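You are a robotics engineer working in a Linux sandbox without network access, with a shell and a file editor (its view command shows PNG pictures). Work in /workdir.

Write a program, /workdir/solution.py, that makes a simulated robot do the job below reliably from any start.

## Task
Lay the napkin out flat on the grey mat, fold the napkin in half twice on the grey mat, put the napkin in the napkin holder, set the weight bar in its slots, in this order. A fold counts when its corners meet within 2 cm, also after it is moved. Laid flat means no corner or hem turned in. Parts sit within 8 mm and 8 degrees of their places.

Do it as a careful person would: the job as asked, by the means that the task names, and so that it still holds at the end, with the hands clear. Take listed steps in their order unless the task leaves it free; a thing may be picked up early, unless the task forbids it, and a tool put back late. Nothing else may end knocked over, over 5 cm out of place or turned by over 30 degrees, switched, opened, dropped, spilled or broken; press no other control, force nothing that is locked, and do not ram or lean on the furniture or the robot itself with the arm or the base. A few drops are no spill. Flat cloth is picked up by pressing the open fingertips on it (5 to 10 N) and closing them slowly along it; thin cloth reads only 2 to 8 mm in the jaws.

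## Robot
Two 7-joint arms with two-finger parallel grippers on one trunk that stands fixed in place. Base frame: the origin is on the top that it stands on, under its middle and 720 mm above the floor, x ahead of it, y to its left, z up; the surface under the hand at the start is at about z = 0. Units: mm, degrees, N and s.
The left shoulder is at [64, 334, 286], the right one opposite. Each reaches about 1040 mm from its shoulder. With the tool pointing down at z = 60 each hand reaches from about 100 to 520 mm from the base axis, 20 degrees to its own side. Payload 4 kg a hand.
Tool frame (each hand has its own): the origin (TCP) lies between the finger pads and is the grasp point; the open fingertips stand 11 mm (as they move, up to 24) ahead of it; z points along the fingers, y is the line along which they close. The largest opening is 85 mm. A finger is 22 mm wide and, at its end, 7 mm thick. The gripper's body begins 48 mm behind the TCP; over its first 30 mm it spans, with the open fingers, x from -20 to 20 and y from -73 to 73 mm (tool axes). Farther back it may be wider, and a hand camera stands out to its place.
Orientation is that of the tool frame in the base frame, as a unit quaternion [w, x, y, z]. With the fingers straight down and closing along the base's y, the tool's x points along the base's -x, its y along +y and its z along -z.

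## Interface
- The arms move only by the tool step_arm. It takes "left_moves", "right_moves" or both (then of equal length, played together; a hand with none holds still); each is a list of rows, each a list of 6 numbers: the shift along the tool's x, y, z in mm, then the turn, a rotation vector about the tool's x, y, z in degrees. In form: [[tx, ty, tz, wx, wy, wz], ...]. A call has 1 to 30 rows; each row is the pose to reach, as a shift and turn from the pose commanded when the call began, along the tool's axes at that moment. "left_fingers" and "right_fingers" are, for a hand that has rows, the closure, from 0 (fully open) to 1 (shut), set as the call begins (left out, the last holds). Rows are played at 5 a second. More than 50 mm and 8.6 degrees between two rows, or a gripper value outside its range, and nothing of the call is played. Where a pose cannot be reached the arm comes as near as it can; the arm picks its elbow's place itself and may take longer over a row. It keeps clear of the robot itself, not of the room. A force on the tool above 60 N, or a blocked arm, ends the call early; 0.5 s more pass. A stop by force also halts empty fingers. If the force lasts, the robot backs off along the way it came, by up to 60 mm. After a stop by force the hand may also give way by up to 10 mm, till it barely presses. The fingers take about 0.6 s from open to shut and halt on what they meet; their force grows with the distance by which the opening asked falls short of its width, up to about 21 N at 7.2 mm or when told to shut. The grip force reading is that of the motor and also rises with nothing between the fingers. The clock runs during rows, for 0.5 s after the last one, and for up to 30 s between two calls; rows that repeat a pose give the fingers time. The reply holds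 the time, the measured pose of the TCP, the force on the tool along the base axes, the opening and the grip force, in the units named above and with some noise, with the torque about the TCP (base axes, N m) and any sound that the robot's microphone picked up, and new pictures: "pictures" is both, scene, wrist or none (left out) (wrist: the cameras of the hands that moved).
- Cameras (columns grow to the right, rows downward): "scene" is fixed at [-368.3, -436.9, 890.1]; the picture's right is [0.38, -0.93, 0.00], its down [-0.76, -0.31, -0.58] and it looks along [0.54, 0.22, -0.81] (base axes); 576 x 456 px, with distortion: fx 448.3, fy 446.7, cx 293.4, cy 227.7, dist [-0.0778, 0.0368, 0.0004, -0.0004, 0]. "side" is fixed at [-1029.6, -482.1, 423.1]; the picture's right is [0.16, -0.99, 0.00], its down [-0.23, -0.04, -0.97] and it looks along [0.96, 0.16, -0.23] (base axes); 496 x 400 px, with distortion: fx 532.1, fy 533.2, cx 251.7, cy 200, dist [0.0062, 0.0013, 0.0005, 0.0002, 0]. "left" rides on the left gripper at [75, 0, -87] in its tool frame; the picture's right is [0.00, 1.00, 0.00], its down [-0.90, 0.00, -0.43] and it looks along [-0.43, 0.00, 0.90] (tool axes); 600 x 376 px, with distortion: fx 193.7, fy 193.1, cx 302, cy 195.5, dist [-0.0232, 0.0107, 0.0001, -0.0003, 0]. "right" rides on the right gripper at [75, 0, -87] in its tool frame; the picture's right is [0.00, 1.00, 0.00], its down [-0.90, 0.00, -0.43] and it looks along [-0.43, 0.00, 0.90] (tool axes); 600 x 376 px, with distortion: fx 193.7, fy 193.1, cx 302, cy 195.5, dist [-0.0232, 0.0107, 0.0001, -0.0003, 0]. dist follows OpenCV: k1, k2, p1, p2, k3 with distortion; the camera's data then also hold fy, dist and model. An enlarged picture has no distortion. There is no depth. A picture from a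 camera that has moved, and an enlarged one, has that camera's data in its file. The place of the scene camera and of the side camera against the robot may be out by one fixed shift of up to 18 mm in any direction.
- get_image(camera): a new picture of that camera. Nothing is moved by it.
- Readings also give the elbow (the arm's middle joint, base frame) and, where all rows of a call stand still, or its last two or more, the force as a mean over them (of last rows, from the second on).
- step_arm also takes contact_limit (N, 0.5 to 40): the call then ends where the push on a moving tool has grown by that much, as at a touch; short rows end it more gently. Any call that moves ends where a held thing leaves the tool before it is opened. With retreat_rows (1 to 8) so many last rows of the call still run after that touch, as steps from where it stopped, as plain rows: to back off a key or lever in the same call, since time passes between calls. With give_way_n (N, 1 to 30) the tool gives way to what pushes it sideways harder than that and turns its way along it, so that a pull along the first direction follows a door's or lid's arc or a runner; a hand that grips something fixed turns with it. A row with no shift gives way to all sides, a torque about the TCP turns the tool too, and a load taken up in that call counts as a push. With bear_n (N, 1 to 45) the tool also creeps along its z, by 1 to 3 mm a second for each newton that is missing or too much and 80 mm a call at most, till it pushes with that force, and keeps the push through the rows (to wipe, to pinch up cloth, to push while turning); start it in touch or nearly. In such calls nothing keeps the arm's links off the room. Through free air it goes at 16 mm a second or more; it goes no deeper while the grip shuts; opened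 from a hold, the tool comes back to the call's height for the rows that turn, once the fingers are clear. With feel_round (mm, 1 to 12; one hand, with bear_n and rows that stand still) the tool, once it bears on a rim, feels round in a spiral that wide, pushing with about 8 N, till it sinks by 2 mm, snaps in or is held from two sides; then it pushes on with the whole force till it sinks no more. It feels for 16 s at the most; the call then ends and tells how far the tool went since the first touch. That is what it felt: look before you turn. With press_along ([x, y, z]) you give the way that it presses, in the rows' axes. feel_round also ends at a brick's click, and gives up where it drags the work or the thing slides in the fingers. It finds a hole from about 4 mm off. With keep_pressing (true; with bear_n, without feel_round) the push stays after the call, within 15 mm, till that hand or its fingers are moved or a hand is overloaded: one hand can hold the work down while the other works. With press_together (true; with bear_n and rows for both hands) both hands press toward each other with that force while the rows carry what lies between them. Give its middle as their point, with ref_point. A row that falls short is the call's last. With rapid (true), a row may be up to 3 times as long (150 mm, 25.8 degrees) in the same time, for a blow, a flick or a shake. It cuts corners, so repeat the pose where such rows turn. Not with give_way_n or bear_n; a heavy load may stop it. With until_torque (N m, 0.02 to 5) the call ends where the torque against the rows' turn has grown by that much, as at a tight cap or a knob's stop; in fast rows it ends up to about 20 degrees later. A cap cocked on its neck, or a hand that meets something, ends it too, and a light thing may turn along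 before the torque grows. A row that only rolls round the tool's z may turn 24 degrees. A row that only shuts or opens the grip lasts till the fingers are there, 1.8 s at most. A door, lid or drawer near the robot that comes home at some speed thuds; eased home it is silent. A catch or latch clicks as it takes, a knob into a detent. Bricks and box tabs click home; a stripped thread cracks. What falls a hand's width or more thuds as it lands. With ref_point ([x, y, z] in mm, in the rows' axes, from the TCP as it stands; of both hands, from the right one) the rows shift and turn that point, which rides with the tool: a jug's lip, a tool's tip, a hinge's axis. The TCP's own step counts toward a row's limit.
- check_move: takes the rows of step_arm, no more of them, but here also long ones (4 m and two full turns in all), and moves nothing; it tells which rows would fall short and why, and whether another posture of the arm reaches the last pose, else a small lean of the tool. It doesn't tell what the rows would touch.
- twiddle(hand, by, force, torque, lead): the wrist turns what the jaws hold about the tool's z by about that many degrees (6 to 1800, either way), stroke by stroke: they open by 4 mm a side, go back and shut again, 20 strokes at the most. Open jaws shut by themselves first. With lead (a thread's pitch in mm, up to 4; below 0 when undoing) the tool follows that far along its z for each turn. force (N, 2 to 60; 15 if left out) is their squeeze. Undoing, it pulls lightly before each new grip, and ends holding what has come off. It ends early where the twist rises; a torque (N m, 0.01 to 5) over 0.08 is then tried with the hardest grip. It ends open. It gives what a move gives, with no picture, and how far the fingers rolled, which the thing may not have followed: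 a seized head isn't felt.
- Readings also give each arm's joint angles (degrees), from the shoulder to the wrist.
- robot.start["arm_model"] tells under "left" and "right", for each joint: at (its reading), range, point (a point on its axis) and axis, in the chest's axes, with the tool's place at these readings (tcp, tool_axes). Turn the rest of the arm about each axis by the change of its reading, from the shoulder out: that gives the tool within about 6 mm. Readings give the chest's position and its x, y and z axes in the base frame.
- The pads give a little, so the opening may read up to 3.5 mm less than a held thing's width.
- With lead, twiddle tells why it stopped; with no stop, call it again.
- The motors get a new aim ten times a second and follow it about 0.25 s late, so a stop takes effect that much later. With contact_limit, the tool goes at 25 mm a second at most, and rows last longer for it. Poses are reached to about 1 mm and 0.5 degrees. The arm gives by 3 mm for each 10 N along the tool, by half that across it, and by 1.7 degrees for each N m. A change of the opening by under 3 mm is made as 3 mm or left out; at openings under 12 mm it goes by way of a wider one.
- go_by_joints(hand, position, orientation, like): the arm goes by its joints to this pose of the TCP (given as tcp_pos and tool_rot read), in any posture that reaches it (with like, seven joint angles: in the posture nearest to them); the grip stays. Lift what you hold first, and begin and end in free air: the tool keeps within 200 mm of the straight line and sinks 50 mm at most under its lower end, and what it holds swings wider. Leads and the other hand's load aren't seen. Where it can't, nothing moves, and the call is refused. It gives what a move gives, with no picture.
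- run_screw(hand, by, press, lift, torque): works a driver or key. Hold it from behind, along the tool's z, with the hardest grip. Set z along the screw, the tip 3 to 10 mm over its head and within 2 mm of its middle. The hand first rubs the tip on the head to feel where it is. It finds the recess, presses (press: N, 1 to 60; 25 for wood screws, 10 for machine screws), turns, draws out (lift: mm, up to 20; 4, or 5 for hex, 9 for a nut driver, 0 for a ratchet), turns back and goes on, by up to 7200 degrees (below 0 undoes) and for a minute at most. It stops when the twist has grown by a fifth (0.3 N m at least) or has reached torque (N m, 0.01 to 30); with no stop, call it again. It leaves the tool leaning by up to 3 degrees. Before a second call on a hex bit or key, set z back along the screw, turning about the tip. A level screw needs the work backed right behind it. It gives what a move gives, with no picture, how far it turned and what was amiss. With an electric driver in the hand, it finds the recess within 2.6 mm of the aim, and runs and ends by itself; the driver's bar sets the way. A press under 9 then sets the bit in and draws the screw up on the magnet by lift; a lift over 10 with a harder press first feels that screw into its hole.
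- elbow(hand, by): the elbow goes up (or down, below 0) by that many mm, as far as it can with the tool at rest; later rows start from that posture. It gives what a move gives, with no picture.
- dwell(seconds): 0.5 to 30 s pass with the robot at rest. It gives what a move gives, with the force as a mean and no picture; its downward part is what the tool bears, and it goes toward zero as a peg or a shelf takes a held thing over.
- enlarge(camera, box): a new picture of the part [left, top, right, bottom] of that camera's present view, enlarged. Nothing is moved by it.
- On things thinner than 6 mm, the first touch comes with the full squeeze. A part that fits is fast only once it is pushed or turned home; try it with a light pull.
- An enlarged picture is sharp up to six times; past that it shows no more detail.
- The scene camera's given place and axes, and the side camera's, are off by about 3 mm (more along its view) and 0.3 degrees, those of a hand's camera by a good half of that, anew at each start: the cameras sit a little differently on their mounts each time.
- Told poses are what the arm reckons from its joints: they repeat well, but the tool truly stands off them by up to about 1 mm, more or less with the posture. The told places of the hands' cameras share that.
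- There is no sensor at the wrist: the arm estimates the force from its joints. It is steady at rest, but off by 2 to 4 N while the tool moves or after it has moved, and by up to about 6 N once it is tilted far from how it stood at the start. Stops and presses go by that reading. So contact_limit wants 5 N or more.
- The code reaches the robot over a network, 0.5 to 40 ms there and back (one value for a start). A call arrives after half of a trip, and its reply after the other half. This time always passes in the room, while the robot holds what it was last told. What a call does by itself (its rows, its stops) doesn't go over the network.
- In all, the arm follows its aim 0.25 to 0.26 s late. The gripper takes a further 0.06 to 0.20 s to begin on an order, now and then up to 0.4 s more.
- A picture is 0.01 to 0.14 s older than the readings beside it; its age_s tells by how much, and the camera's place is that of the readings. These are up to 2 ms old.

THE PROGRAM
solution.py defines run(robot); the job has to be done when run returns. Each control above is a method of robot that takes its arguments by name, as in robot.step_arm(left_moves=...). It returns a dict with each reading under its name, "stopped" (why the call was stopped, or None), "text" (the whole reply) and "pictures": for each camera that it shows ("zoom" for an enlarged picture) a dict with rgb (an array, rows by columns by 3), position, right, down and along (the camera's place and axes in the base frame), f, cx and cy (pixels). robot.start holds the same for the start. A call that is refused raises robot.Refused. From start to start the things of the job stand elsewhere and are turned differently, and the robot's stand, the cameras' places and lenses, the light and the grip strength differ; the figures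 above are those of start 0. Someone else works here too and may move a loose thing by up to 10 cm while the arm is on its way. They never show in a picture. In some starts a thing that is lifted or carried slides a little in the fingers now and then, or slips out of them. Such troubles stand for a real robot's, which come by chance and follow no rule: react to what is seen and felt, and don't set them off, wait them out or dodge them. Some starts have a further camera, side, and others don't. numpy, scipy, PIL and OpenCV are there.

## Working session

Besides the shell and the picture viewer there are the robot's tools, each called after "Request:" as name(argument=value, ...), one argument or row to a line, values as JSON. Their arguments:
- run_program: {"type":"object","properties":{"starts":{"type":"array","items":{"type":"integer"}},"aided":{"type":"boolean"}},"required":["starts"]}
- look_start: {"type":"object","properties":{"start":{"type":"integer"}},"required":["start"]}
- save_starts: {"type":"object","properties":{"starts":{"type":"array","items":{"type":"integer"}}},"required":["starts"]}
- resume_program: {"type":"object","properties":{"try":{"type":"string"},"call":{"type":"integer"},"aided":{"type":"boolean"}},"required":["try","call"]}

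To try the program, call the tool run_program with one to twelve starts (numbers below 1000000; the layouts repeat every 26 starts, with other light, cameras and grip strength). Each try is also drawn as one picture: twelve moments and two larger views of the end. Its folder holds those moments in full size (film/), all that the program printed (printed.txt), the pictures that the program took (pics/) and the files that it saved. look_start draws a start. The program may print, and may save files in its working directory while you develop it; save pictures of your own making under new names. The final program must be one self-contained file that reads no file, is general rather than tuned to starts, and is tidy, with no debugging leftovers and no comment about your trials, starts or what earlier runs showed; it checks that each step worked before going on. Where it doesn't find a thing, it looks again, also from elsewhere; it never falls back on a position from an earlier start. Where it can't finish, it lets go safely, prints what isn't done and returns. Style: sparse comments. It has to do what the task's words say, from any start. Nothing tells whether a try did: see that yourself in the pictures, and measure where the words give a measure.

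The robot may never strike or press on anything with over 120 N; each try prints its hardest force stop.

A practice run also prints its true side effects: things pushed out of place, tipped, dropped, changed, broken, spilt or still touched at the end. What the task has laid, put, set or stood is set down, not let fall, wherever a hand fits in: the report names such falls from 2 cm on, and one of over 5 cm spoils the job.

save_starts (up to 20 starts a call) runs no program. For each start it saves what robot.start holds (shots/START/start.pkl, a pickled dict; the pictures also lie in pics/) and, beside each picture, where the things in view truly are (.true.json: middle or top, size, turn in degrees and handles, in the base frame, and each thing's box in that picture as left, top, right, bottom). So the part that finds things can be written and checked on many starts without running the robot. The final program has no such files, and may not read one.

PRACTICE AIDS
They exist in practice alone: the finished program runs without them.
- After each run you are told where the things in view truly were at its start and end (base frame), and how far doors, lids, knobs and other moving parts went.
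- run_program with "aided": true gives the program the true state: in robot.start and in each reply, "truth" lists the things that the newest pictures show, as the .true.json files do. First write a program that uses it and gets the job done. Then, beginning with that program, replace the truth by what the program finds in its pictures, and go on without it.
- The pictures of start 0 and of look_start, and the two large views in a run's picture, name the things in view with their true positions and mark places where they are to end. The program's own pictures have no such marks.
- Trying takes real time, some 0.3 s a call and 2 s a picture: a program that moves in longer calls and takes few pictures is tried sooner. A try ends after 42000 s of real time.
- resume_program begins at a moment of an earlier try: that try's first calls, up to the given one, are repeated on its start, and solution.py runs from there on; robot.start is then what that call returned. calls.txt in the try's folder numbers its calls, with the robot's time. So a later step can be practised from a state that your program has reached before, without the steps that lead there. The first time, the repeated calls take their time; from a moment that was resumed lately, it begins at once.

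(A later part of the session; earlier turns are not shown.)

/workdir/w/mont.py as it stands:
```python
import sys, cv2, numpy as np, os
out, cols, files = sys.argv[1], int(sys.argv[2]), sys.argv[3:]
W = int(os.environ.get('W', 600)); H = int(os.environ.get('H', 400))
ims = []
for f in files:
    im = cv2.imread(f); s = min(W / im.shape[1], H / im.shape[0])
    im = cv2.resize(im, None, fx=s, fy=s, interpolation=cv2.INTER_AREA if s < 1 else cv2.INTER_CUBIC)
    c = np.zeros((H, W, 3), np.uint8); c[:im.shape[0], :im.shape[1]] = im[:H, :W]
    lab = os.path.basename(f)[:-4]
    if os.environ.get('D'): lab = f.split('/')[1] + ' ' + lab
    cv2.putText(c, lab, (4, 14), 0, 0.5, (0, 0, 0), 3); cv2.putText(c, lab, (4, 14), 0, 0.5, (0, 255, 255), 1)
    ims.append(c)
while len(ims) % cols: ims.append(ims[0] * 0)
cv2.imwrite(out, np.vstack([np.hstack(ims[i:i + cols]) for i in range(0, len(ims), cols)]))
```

View /workdir/w/m0.png

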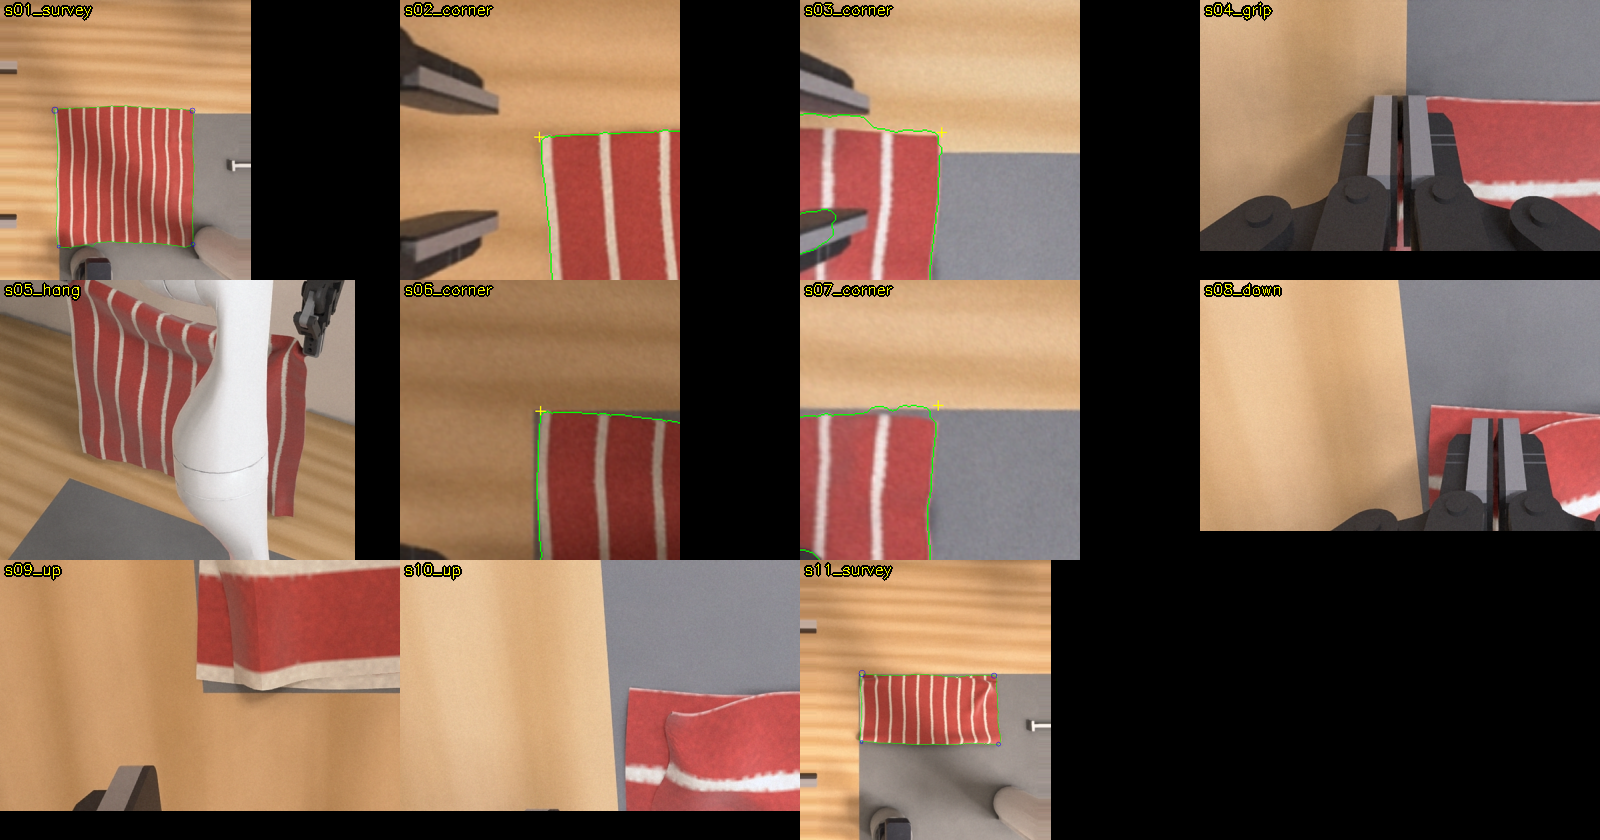

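```bash
cd /workdir && ls && ls w src runs | head -120
```

```text
__pycache__
mk.sh
pics
runs
shots
show.sh
solution.py
src
start0
w
runs:
003_start0
004_start15
005_start15
006_start15
007_start15
008_start15
009_start15
010_start15
011_start15
012_start15
013_start15
014_start0
014_start12
014_start2
014_start5
014_start7
014_start9
015_start0
015_start12
015_start7
016_start12
017_start12
018_start12
019_start12
020_start12
021_start12
022_start12
023_start12
024_start12
025_start12
026_start12
027_start12
028_start12
029_start12
030_start12
031_start12
032_start12
033_start12
034_start12
035_start12
036_start12
037_start12
038_start12
039_start12
040_start12

src:
a_core.py
b_see.py
c_job.py

w:
a.png
base.py
cam.py
dev.py
e1.py
e2.py
exp1.py
exp2.py
exp3.py
exp4.py
exp5.py
exp6.py
exp7.py
exp8.py
exp9.py
m0.png
m1.png
m2.png
mont.py
t_seg.py
xlib.py
```

```bash
cd /workdir && cat src/a_core.py src/b_see.py
```

```text
"""Lay a napkin flat, fold it twice, put it in its holder and set the weight bar on it."""
from itertools import combinations

import cv2
import numpy as np
from scipy.spatial.transform import Rotation

HANDS = ('left', 'right')
TIP = 24.0                                 # shut fingertips ahead of the TCP
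WRIST = 333.0                              # wrist behind the shut fingertips
CAMERA = np.array([75.0, 0.0, -87.0])      # hand camera in the tool frame
OPENING = 85.0
BASES = {'left': np.array([60.0, 330.0]), 'right': np.array([60.0, -330.0])}
BASE_RADIUS = 46.0                         # of the arms' feet and of the trunk's foot
HOVER = 75.0
SIDE = 375.0                               # of the napkin


class Failed(Exception):
    pass


def unit(v):
    v = np.asarray(v, float)
    return v / max(np.linalg.norm(v), 1e-9)


def heading(v):
    return float(np.degrees(np.arctan2(v[1], v[0])))


def direction(degrees):
    return np.array([np.cos(np.radians(degrees)), np.sin(np.radians(degrees))])


def left_of(v):
    return np.array([-v[1], v[0]])


def wrap(degrees, low, period=180.0):
    return (degrees - low) % period + low


def at(p, z):
    return np.array([p[0], p[1], z], float)


def tool(yaw, toward=180.0, lean=0.0):
    """Fingers down, closing along the heading yaw + 90, their tips swung to the heading `toward`."""
    axis = at(-left_of(direction(toward)), 0)
    turn = Rotation.from_rotvec(axis * lean, degrees=True) * Rotation.from_euler('z', yaw, degrees=True)
    return turn.as_matrix() @ np.diag([-1.0, 1.0, -1.0])


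def reachable(hand, p, yaw, free=False):
    """The most upright tool that reaches p; unless free, it leans only about its closing axis."""
    out = np.asarray(p[:2]) - BASES[hand]
    back = unit(out) if free else direction(yaw) * np.sign(direction(yaw) @ out)
    for lean in range(0, 41):
        if np.linalg.norm(out + back * WRIST * np.sin(np.radians(lean))) > 268:
            return tool(yaw, heading(-back), lean)
    return None


def touch_height(R, opening):
    """Height of the shut fingertips' place at which the fingers meet the table."""
    drawn_back = np.interp(opening, [0, 40, 50, 65, 85], [0, 0, 1.5, 5, 12])
    return 11 * abs(R[2, 0]) + (7 + opening / 2) * abs(R[2, 1]) + drawn_back * R[2, 2]


class Arms:
    """Moves the hands; a pose is (place of the shut fingertips, rotation matrix)."""

    def __init__(self, robot):
        self.robot = robot
        self.now = robot.start

    def pose(self, hand):
        w, x, y, z = self.now[hand + '_tool_rot']
        R = Rotation.from_quat([x, y, z, w]).as_matrix()
        return np.array(self.now[hand + '_tcp_pos'], float) + TIP * R[:, 2], R

    def tip(self, hand):
        return self.pose(hand)[0]

    def width(self, hand):
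        return self.now[hand + '_grip_width']

    def force(self, hand):
        return np.array(self.now[hand + '_wrist_force'], float)

    def step(self, rows, opening=None, **options):
        for hand, moves in rows.items():
            options[hand + '_moves'] = moves
            if opening is not None:
                options[hand + '_fingers'] = float(1 - opening / OPENING)
        self.now = self.robot.step_arm(**options)
        return not self.now['stopped']

    def stay(self, hands, rows=1, **options):
        return self.step({hand: [[0.0] * 6] * rows for hand in hands}, **options)

    def move(self, routes, pace=44.0, **options):
        """Takes each hand through its list of poses, in step with the other. False if it was stopped."""
        paths = {hand: [self.pose(hand)] for hand in routes}
        for leg in range(max(map(len, routes.values()))):
            legs, count = {}, 1
            for hand, route in routes.items():
                p0, R0 = paths[hand][-1]
                p1, R1 = route[min(leg, len(route) - 1)]
                turn = Rotation.from_matrix(R0.T @ R1).as_rotvec()
                legs[hand] = p0, p1 - p0, R0, turn
                count = max(count, np.linalg.norm(p1 - p0) / pace, np.degrees(np.linalg.norm(turn)) / 7.8)
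            count = int(np.ceil(count))
            for hand, (p0, shift, R0, turn) in legs.items():
                paths[hand] += [(p0 + shift * k / count, R0 @ Rotation.from_rotvec(turn * k / count).as_matrix())
                                for k in range(1, count + 1)]
        total = len(next(iter(paths.values())))
        for first in range(1, total, 30):
            rows = {hand: self.rows(hand, path[first:first + 30]) for hand, path in paths.items()}
            if not self.step(rows, **options):
                return False
        return True

    def rows(self, hand, path):
        p0, R0 = self.pose(hand)
        return [[*map(float, R0.T @ (p - TIP * R[:, 2] - p0 + TIP * R0[:, 2])),
                 *map(float, Rotation.from_matrix(R0.T @ R).as_rotvec(degrees=True))] for p, R in path]

    def shift(self, shifts, **options):
        return self.move({hand: [(self.tip(hand) + d, self.pose(hand)[1])] for hand, d in shifts.items()}, **options)


def camera_pose(place, R):
    return np.asarray(place, float) - R @ CAMERA + TIP * R[:, 2], R


def project(picture, points):
    axes = np.array([picture['right'], picture['down'], picture['along']], float)
    q = (np.asarray(points, float) - picture['position']) @ axes.T
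    x, y = (q[..., i] / np.maximum(q[..., 2], 1e-3) for i in (0, 1))
    if picture.get('dist') is not None:
        k1, k2, p1, p2, k3 = picture['dist']
        r2 = np.minimum(x * x + y * y, 6.0)
        k = 1 + r2 * (k1 + r2 * (k2 + r2 * k3))
        x, y = (x * k + 2 * p1 * x * y + p2 * (r2 + 2 * x * x), y * k + p1 * (r2 + 2 * y * y) + 2 * p2 * x * y)
    return np.stack([picture['cx'] + picture['f'] * x, picture['cy'] + picture.get('fy', picture['f']) * y], -1)


def disc(radius):
    return cv2.getStructuringElement(cv2.MORPH_ELLIPSE, (2 * int(radius) + 1,) * 2)


def opened(mask, radius):
    return cv2.morphologyEx(mask.astype(np.uint8), cv2.MORPH_OPEN, disc(radius)) > 0


def closed(mask, radius):
    return cv2.morphologyEx(mask.astype(np.uint8), cv2.MORPH_CLOSE, disc(radius)) > 0


def grown(mask, radius):
    return cv2.dilate(mask.astype(np.uint8), disc(radius)) > 0


def largest(mask):
    count, labels, stats, _ = cv2.connectedComponentsWithStats(mask.astype(np.uint8))
    return labels == 1 + np.argmax(stats[1:, cv2.CC_STAT_AREA]) if count > 1 else mask


class Plan:
    """A picture redrawn as seen from straight above, on a level plane; rows run along x, columns along y."""

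    def __init__(self, picture, low, high, z=0.0, cell=1.5):
        self.low, self.cell = np.array(low, float), cell
        x, y = np.meshgrid(np.arange(low[0], high[0], cell), np.arange(low[1], high[1], cell), indexing='ij')
        self.xy = np.stack([x, y], -1)
        uv = project(picture, np.stack([x, y, np.full_like(x, z)], -1)).astype(np.float32)
        height, width = picture['rgb'].shape[:2]
        self.uv = uv
        self.seen = (uv > 1).all(-1) & (uv < [width - 2, height - 2]).all(-1)
        self.rgb = cv2.remap(np.asarray(picture['rgb'], np.float32), uv[..., 0], uv[..., 1], cv2.INTER_LINEAR,
                             borderMode=cv2.BORDER_REPLICATE) + 4

    def outline(self, mask):
        contours, _ = cv2.findContours(mask.astype(np.uint8), cv2.RETR_EXTERNAL, cv2.CHAIN_APPROX_NONE)
        return max(contours, key=len)[:, 0, ::-1] * self.cell + self.low

    def sample(self, values, points):
        cells = ((np.asarray(points) - self.low) / self.cell).astype(np.float32)
        return cv2.remap(values.astype(np.float32), cells[..., 1], cells[..., 0], cv2.INTER_LINEAR)

    def extent(self, mask, p, way):
        """How far the mask reaches from p, backward and forward along a direction."""
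        steps = np.arange(0, 228, 0.5)
        band = p + np.arange(-8, 9, 2)[:, None, None] * left_of(way)
        reach = []
        for sign in (-1, 1):
            covered = self.sample(mask, band + sign * steps[:, None] * way) > 0.5
            reach.append(sign * np.cumprod(covered, 1).sum(1).mean() * 0.5)
        return reach

    def corner(self, mask, guess, outward, reach=45.0):
        """The mask's corner near a guess and the directions of its two hems, the clockwise one first."""
        contours, _ = cv2.findContours(mask.astype(np.uint8), cv2.RETR_EXTERNAL, cv2.CHAIN_APPROX_NONE)
        points = np.concatenate([np.zeros((0, 2))] + [c[:, 0, ::-1] for c in contours if len(c) > 80])
        points = points * self.cell + self.low
        near = points[np.linalg.norm(points - guess, axis=1) < reach]
        if len(near) < 20:
            return None
        tip = near[np.argmax(near @ outward)]
        away = np.linalg.norm(points - tip, axis=1)
        lines = []
        for side in (1, -1):
            hem = points[(away > 7) & (away < 36) & (side * (points - tip) @ left_of(outward) > 0)]
            if len(hem) < 10:
                return None
            line = cv2.fitLine(hem.astype(np.float32), cv2.DIST_HUBER, 1.0, 0.01, 0.01)[:, 0].astype(float)
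            lines.append((line[2:], line[:2] * np.sign(line[:2] @ (line[2:] - tip))))
        (a, u), (b, v) = lines
        if abs(u @ v) > 0.6:
            return None
        crossing = a + np.linalg.solve(np.array([u, -v]).T, b - a)[0] * u
        return (crossing if np.linalg.norm(crossing - tip) < 8 else tip), u, v

    def red(self):
        r, g, b = np.log(cv2.GaussianBlur(self.rgb, (0, 0), 0.7)).transpose(2, 0, 1)
        return (r + b - 2 * g > 0.26) & (r - g > 0.3) & (r > np.log(35)) & self.seen

    def cloth(self):
        """The red cloth together with its light stripes."""
        red = opened(self.red(), 1)
        blue = cv2.GaussianBlur(self.rgb[..., 2], (0, 0), 0.7)
        stripes = blue > 1.2 * cv2.morphologyEx(blue, cv2.MORPH_OPEN, disc(10 / self.cell))
        stripes &= grown(red, 10 / self.cell) & self.seen & (self.rgb[..., 2] > 0.62 * self.rgb[..., 0])
        return opened(closed(red | stripes, 4.5 / self.cell), 4.5 / self.cell)


def polygon_area(points):
    x, y = points[..., 0], points[..., 1]
    return (x * np.roll(y, -1, -1) - y * np.roll(x, -1, -1)).sum(-1) / 2


class Cloth:
    """The napkin's outline. Corners go near-left, near-right, far-right, far-left; side i starts at corner i."""

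    def __init__(self, plan, mask):
        self.outline = plan.outline(mask)
        if polygon_area(self.outline) < 0:
            self.outline = self.outline[::-1]
        self.area = polygon_area(self.outline)
        self.contour = self.outline.astype(np.float32)
        hull = cv2.approxPolyDP(cv2.convexHull(self.contour), 2.0, True)[:, 0].astype(float)
        if len(hull) < 4:
            hull = cv2.convexHull(self.contour)[:, 0].astype(float)
        fours = hull[np.array(list(combinations(range(len(hull)), 4)))]
        four = fours[np.argmax(np.abs(polygon_area(fours)))]
        if polygon_area(four) < 0:
            four = four[::-1]
        sides = np.array([unit(v) for v in np.roll(four, -1, 0) - four])
        self.corners = np.roll(four, -np.argmax(np.roll(sides[:, 1], 2) - sides[:, 1]), 0)
        self.lengths = np.linalg.norm(np.roll(self.corners, -1, 0) - self.corners, axis=1)
        self.centre = self.corners.mean(0)
        self.square = np.array([self.sharp_corner(i) for i in range(4)])

    def side_points(self, i):
        a, b = (np.argmin(np.linalg.norm(self.outline - self.corners[k % 4], axis=1)) for k in (i, i + 1))
        return np.roll(self.outline, -a, 0)[:(b - a) % len(self.outline) + 1]

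    def sharp_corner(self, i):
        """Where the two hems that meet at a corner cross."""
        lines = []
        for side in (i - 1, i):
            points = self.side_points(side)
            away = np.linalg.norm(points - self.corners[i], axis=1)
            points = points[(away > 10) & (away < 60)].astype(np.float32)
            if len(points) < 5:
                return self.corners[i]
            lines.append(cv2.fitLine(points, cv2.DIST_HUBER, 1.5, 0.01, 0.01)[:, 0].astype(float))
        a, b = lines
        t = np.linalg.lstsq(np.array([a[:2], -b[:2]]).T, b[2:] - a[2:], rcond=1e-2)[0]
        crossing = a[2:] + t[0] * a[:2]
        return crossing if np.linalg.norm(crossing - self.corners[i]) < 15 else self.corners[i]

    def depth(self, p):
        """How far p lies inside the outline."""
        return cv2.pointPolygonTest(self.contour, (float(p[0]), float(p[1])), True)

    def inside(self, p, depth):
        """The first point from p toward the middle that lies so deep inside the outline."""
        way = unit(self.centre - p)
        for t in np.arange(0, np.linalg.norm(self.centre - p), 2.0):
            if self.depth(p + t * way) >= depth:
                return p + t * way
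        return self.centre

    def hem(self, corner, side, reach=70.0):
        """The direction in which a side leaves one of its corners."""
        points = self.side_points(side)
        near = np.linalg.norm(points - self.corners[corner], axis=1) < reach
        return unit(points[near].mean(0) - self.corners[corner])
```

```bash
cd /workdir && cat src/c_job.py; echo ------; cat w/dev.py; echo ------; cat w/e1.py; echo -----; cat mk.sh show.sh
```

```text
W1, W2 = 40, 42


class Job:
    def __init__(self, robot):
        self.robot = robot
        self.arms = Arms(robot)
        self.cloth = None

    def zoom(self, hand, box):
        return self.robot.enlarge(camera=hand, box=[int(v) for v in box])['pictures']['zoom']

    def survey(self):
        """Takes both hands out of the way and looks down on the napkin."""
        left = camera_pose((330, 110, 520), tool(90, 270, 25))
        right = camera_pose((400, -560, 400), tool(0, 180, 25))
        self.arms.move({'left': [left], 'right': [right]}, opening=OPENING)
        self.plan = Plan(self.zoom('left', (120, 0, 480, 226)), (-40, -440), (720, 240), 2.0)
        self.cloth = Cloth(self.plan, largest(self.plan.cloth()))
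        return self.cloth

    def hover(self, goals, opening):
        """Brings the hands over their places; gives what each one's camera sees of the napkin."""
        arms = self.arms
        arms.move({hand: [(at(p, HOVER), R)] for hand, (p, R) in goals.items()}, opening=opening, pictures='wrist')
        views = {}
        for hand, (p, _) in goals.items():
            plan = Plan(arms.now['pictures'][hand], p - 230, p + 230, 2.0, 1.0)
            views[hand] = plan, plan.cloth()
        return views

    def press(self, goals, opening, force=8.0):
        """Sets the fingertips down on the cloth."""
        arms = self.arms
        arms.move({hand: [(at(p, z + touch_height(R, opening)), R) for z in (25, 1)] for hand, (p, R) in goals.items()},
                  pace=25)
        for _ in range(5):
            arms.stay(goals, 2, bear_n=force)
            if all(-arms.force(hand) @ arms.pose(hand)[1][:, 2] > force - 2.5 for hand in goals):
                break

    def rise(self, hands, height=75.0, **options):
        self.arms.move({hand: [(at(self.arms.tip(hand), height), self.arms.pose(hand)[1])] for hand in hands}, **options)

    def drag(self, starts, ends):
        """Presses the shut fingers on the cloth and slides it."""
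        arms, routes = self.arms, {}
        self.hover(starts, 0)
        self.press(starts, 0)
        for hand, (p, R) in ends.items():
            tip, R0 = arms.pose(hand)
            routes[hand] = [(at(p, tip[2] + touch_height(R, 0) - touch_height(R0, 0)), R)]
        arms.move(routes, pace=20)
        arms.shift({hand: -70 * arms.pose(hand)[1][:, 2] for hand in ends})

    def draw_out(self):
        """Drags the far side away from the robot, which brings the near hem within reach and straightens it."""
        cloth = self.cloth
        near_left, near_right, far_right, far_left = cloth.corners
        far = unit(far_left + far_right - near_left - near_right)
        ends = {}
        for hand, side in zip(HANDS, (1, -1)):
            end = cloth.outline[np.argmax(cloth.outline @ (0.6 * far + 0.8 * side * left_of(far)))]
            ends[hand] = cloth.inside(end, 20)
        half = min(np.linalg.norm(ends['left'] - ends['right']) + 40, SIDE - 50) / 2
        self.drag({hand: (p, reachable(hand, p, 0, free=True)) for hand, p in ends.items()},
                  {hand: ((610, -90 + side * half), tool(0)) for hand, side in zip(HANDS, (1, -1))})

    def pinch(self, goals, opening):
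        """Gathers a ridge of cloth in each hand."""
        arms = self.arms
        self.press(goals, opening)
        arms.stay(goals, 1, bear_n=8.0, opening=0)

    def holds(self, hand):
        return self.arms.width(hand) > 1.3

    def shake_out(self):
        """Hangs the napkin by its near corners and lays it down toward the robot."""
        arms, cloth = self.arms, self.cloth
        opening, along, inside = 42, 31, 16
        goals = {}
        for hand, corner, turn in (('left', 0, 1), ('right', 1, -1)):
            hem = cloth.hem(corner, 0)
            p = cloth.corners[corner] + along * hem + inside * turn * left_of(hem)
            goals[hand] = p, reachable(hand, p, wrap(heading(hem) + 90, -90))
        half = SIDE / 2 - along - 0.36 * opening
        self.hover(goals, opening)
        self.press(goals, opening)
        span = arms.tip('right') - arms.tip('left')
        slack = np.linalg.norm(span) / 2 - half
        if slack > 3:
            way = at(unit(span[:2]), 0) * slack
            arms.shift({'left': way, 'right': -way}, pace=10, bear_n=8.0)
        arms.stay(goals, 1, bear_n=8.0, opening=0)
        start = (arms.tip('left') + arms.tip('right'))[:2] / 2

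        def both(*stations):
            return {hand: [((x, -90 + side * half, z), tool(0, 180, lean)) for x, z, lean in stations]
                    for hand, side in zip(HANDS, (1, -1))}
        arms.shift({hand: (15, 0, 40) for hand in HANDS}, pace=20)
        arms.move(both((start[0] + 70, 170, 0), (480, 400, 0)), pace=35)
        arms.move(both((480, 320, 0), (320, 130, 20), (185, 30, 33), (125, 12, 33)), pace=30)
        arms.stay(HANDS, 1, opening=opening)
        arms.shift({hand: (45, 0, 70) for hand in HANDS})

    def pull_out(self):
        """Pulls the flat napkin by its far corners to where upright hands reach its middle."""
        cloth, starts, ends = self.cloth, {}, {}
        for hand, corner, side in (('left', 3, 1), ('right', 2, -1)):
            hem = cloth.hem(corner, 2)
            starts[hand] = cloth.square[corner] + 30 * hem - 22 * side * left_of(hem), tool(0)
            ends[hand] = (478, -85 + side * (SIDE / 2 - 29)), tool(0)
        self.drag(starts, ends)

    def centre_on(self, goals, way, opening):
        """Moves the places to halfway between the two hems that lie along `way`, as seen from close by."""
        centred = {}
        for hand, (plan, mask) in self.hover(goals, opening).items():
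            p, R = goals[hand]
            back, ahead = plan.extent(mask, p, way)
            centred[hand] = p + way * (back + ahead) / 2, R
        return centred

    def first_fold(self):
        arms, corners = self.arms, self.cloth.square
        middles = {'left': (corners[0] + corners[3]) / 2, 'right': (corners[1] + corners[2]) / 2}
        line = unit(middles['left'] - middles['right'])
        goals = {hand: (middles[hand] - side * 32 * line, tool(heading(line))) for hand, side in zip(HANDS, (1, -1))}
        self.pinch(self.centre_on(goals, -left_of(line), W1), W1)
        half = np.linalg.norm(arms.tip('left') - arms.tip('right')) / 2
        start = arms.tip('left')[0]

        def both(*stations):
            return {hand: [((x, -95 + side * half, z), tool(90, 180, lean)) for x, z, lean in stations]
                    for hand, side in zip(HANDS, (1, -1))}
        arms.shift({hand: (0, 0, 40) for hand in HANDS}, pace=20)
        if not all(map(self.holds, HANDS)):
            return False
        arms.move(both((start - 30, 130, 5), (start - 100, 195, 15), (135, 195, 22)), pace=30)
        arms.move(both((165, 166, 22), (225, 150, 25), (325, 70, 38), (392, 15, 42)), pace=25)
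        arms.stay(HANDS, 1, opening=18)
        arms.move(both((425, 35, 42), (440, 80, 35)), pace=25)
        return True

    def second_fold(self):
        arms, corners = self.arms, self.cloth.square
        middles = {'left': (corners[0] + corners[1]) / 2, 'right': (corners[2] + corners[3]) / 2}
        line = unit(middles['right'] - middles['left'])
        goals = {hand: (middles[hand] + side * 24 * line, tool(heading(line) + 90 - 90 * side))
                 for hand, side in zip(HANDS, (1, -1))}
        arms.move({'left': [((240, 100, 200), tool(0))],
                   'right': [((400, -400, 250), tool(90)), ((400, -280, 200), tool(179))]})
        self.pinch(self.centre_on(goals, left_of(line), W2), W2)
        half = np.linalg.norm(arms.tip('left') - arms.tip('right')) / 2
        start = arms.tip('left')[1]

        def both(*stations):
            return {hand: [((310 - side * half, y, z), tool(90 - 90 * side, 90, lean)) for y, z, lean in stations]
                    for hand, side in zip(HANDS, (1, -1))}
        arms.shift({hand: (0, 0, 40) for hand in HANDS}, pace=20)
        if not all(map(self.holds, HANDS)):
            return False
        arms.move(both((start + 20, 130, 0), (start + 90, 195, 0), (105, 195, 5)), pace=30)
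        arms.move(both((75, 166, 10), (15, 150, 20), (-85, 70, 30), (-152, 15, 33)), pace=25)
        arms.stay(HANDS, 1, opening=18)
        arms.move(both((-180, 40, 27), (-190, 80, 15)), pace=25)
        arms.move({'left': [((240, 0, 200), tool(0))],
                   'right': [((400, -300, 200), tool(179)), ((400, -400, 250), tool(90))]})
        return True


def run(robot):
    job = Job(robot)
    job.survey()
    job.draw_out()
    job.survey()
    job.shake_out()
    job.survey()
------


import sys, time, pickle
T0 = time.time(); LOG = open('log.txt', 'w'); NPIC = [0]
def log(*a): print(*a, file=LOG, flush=True)
def nap(r):
    for t in r.get('truth') or []:
        if t['name'] == 'napkin': return t
def brief(r, tag=''):
    s = '%-16s t%.1f r%.0f ' % (tag, r['time'], time.time() - T0)
    for h in HANDS:
        w, x, y, z = r[h + '_tool_rot']; R = Rotation.from_quat([x, y, z, w]).as_matrix()
        s += '%s%s F%s w%.1f ' % (h[0], np.round(np.array(r[h + '_tcp_pos']) + 24 * R[:, 2]).astype(int).tolist(), np.round(r[h + '_wrist_force']).astype(int).tolist(), r[h + '_grip_width'])
    s = s.replace(', ', ',')
    t = nap(r)
    if t: s += '| %s %s %s' % (str(np.array(t['own_corners']).astype(int).tolist()).replace(' ', ''), t['lies_open'], t['top_z'])
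    if r.get('stopped'): s += ' STOP ' + r['stopped'][:70]
    log(s)
_step = Arms.step
def step(self, rows, opening=None, **o):
    f = sys._getframe(1)
    while f.f_code.co_name in ('move', 'stay', 'shift', 'step'): f = f.f_back
    ok = _step(self, rows, opening, **o)
    brief(self.now, '%s:%d' % (f.f_code.co_name[:11], len(next(iter(rows.values())))))
    if 'short' in self.now['text'] and not self.now['stopped']: log('    TEXT', [l for l in self.now['text'].split('\n') if 'short' in l][0][:200])
    if f.f_code.co_name == 'pinch' and PT: log('    TEXT', self.now['text'].replace('\n', ' | ')[:PT])
    return ok
PT = 0
Arms.step = step
def save(name, rgb):
    NPIC[0] += 1
    cv2.imwrite('s%02d_%s.png' % (NPIC[0], name), np.ascontiguousarray(np.clip(rgb, 0, 255).astype(np.uint8)[..., ::-1]))
def draw(P, c=None, marks=()):
    im = np.clip(P.rgb, 0, 255).astype(np.uint8).copy()
    px = lambda p: tuple(int(round(v)) for v in ((np.array(p[:2]) - P.low) / P.cell)[::-1])
    if c is not None:
        for p in c.outline: im[px(p)[::-1]] = (0, 255, 0)
        for i, p in enumerate(c.corners): cv2.circle(im, px(p), 3 + i, (0, 0, 255), 1)
    for p in marks: cv2.drawMarker(im, px(p), (255, 255, 0), 0, 8)
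    return im[::-1, ::-1]
_survey = Job.survey
def survey(self, *a, **k):
    c = _survey(self, *a, **k)
    if c is not None:
        log('   SEEN area %.3f' % (c.area / SIDE ** 2), 'corners', c.corners.round().astype(int).tolist(), 'len', c.lengths.round().tolist(), 'square', c.square.round().astype(int).tolist())
    save('survey', draw(self.plan, c))
    return c
Job.survey = survey
_CAMS = {}
def snap(job, name, cam, P=None, half=None):
    r = job.robot
    if P is None: return save(name, r.get_image(camera=cam)['pictures'][cam]['rgb'])
    if cam in HANDS or cam not in _CAMS:
        try: _CAMS[cam] = r.get_image(camera=cam)['pictures'][cam]
        except Exception: return
    c = _CAMS[cam]
    u, v = project(c, np.array(P, float)); s = half * c['f'] / np.linalg.norm(np.array(P) - c['position'])
    H, W = c['rgb'].shape[:2]; k = H / W
    save(name, r.enlarge(camera=cam, box=[int(max(0, u - s)), int(max(0, v - s * k)), int(min(W, u + s)), int(min(H, v + s * k))])['pictures']['zoom']['rgb'])
_extent = Plan.extent
def extent(self, mask, p, way):
    r = _extent(self, mask, p, way)
    a, b = p + r[0] * way, p + r[1] * way
    log('   EXTENT', np.round(r, 1), 'len %.1f' % (r[1] - r[0]), a.round(1), b.round(1))
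    im = draw(self, None, [a, b, p]).copy(); e = (mask & ~(cv2.erode(mask.astype(np.uint8), disc(1)) > 0))[::-1, ::-1]; im[e] = (0, 255, 0)
    save('extent', im)
    return r
Plan.extent = extent
_corner = Plan.corner
def corner(self, mask, guess, outward, *a, **k):
    r = _corner(self, mask, guess, outward, *a, **k)
    log('   CORNER', np.round(guess), None if r is None else (r[0].round(1).tolist(), round(heading(r[1])), round(heading(r[2]))))
    im = draw(self, None, [] if r is None else [r[0]]).copy(); e = (mask & ~(cv2.erode(mask.astype(np.uint8), disc(1)) > 0))[::-1, ::-1]; im[e] = (0, 255, 0)
    c = (np.array(im.shape[:2]) - (np.array(guess) - self.low) / self.cell).astype(int); h = int(90 / self.cell)
    save('corner', im[max(0, c[0] - h):c[0] + h, max(0, c[1] - h):c[1] + h])
    return r
Plan.corner = corner
------
def see_corner(job, hand, guess, outward):
    plan=Plan(job.arms.now['pictures'][hand], guess-110, guess+110, 1.5, 0.75)
    return plan.corner(plan.cloth(), guess, unit(outward))
def run(robot):
    job=Job(robot); arms=job.arms
    c=job.survey().square
    SPAN,GAP,INSET=30,6,9; W=SPAN+GAP
    sides={'left':1,'right':-1}; C={'left':c[3],'right':c[2]}
    goal=lambda h:(C[h]+np.array([GAP-W/2,-sides[h]*INSET]),tool(90,180,1.5))
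    job.hover({h:goal(h) for h in HANDS},W)
    for h in HANDS: C[h]=see_corner(job,h,C[h],(1,sides[h]))[0]
    job.pinch({h:goal(h) for h in HANDS},W)
    snap(job,'grip','right',at(arms.tip('right'),5),60)
    half=SIDE/2-INSET; mid=-112
    def both(*stations):
        return {h:[((x,mid+sides[h]*half,z),tool(90,180,lean)) for x,z,lean in stations] for h in HANDS}
    arms.shift({h:(-10,0,40) for h in HANDS},pace=20)
    arms.move(both((400,170,0),(400,300,0),(435,372,0)),pace=35)
    snap(job,'hang','scene',(430,-110,180),260)
    arms.move(both((410,337,0),(350,312,0),(260,232,12),(170,140,24)),pace=28)
    arms.move(both((230,150,12),(290,110,0)),pace=28,pictures='wrist')
    F={h:see_corner(job,h,np.array([405.,mid+sides[h]*SIDE/2]),(1,sides[h]))[0] for h in HANDS}
    arms.move({h:[(at(F[h]+np.array([dx,-sides[h]*INSET]),z),tool(90)) for dx,z in ((-60,55),(-31,12))] for h in HANDS},pace=22)
    snap(job,'down','right',at(F['right'],5),70)
    arms.stay(HANDS,1,opening=60)
    arms.shift({h:(0,0,65) for h in HANDS},pace=25)
    snap(job,'up','left',at(F['left'],5),70); snap(job,'up','right',at(F['right'],5),70)
    job.survey()
-----
cd /workdir
if [ -n "$1" ]; then cat src/*.py w/dev.py > solution.py; [ -f "$1" ] && cat "$1" >> solution.py; else cat src/*.py > solution.py; fi
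python3 -m py_compile solution.py && wc -l solution.py
# usage: show.sh [cols] : log + montage of the last run
cd /workdir; d=$(ls -d runs/* | tail -1); echo $d; grep -v "${G:-^press}" $d/log.txt | cut -c1-${C:-175}; W=${W:-500} H=${H:-400} python3 w/mont.py w/m0.png ${1:-3} $d/s[0-9]*.png
```

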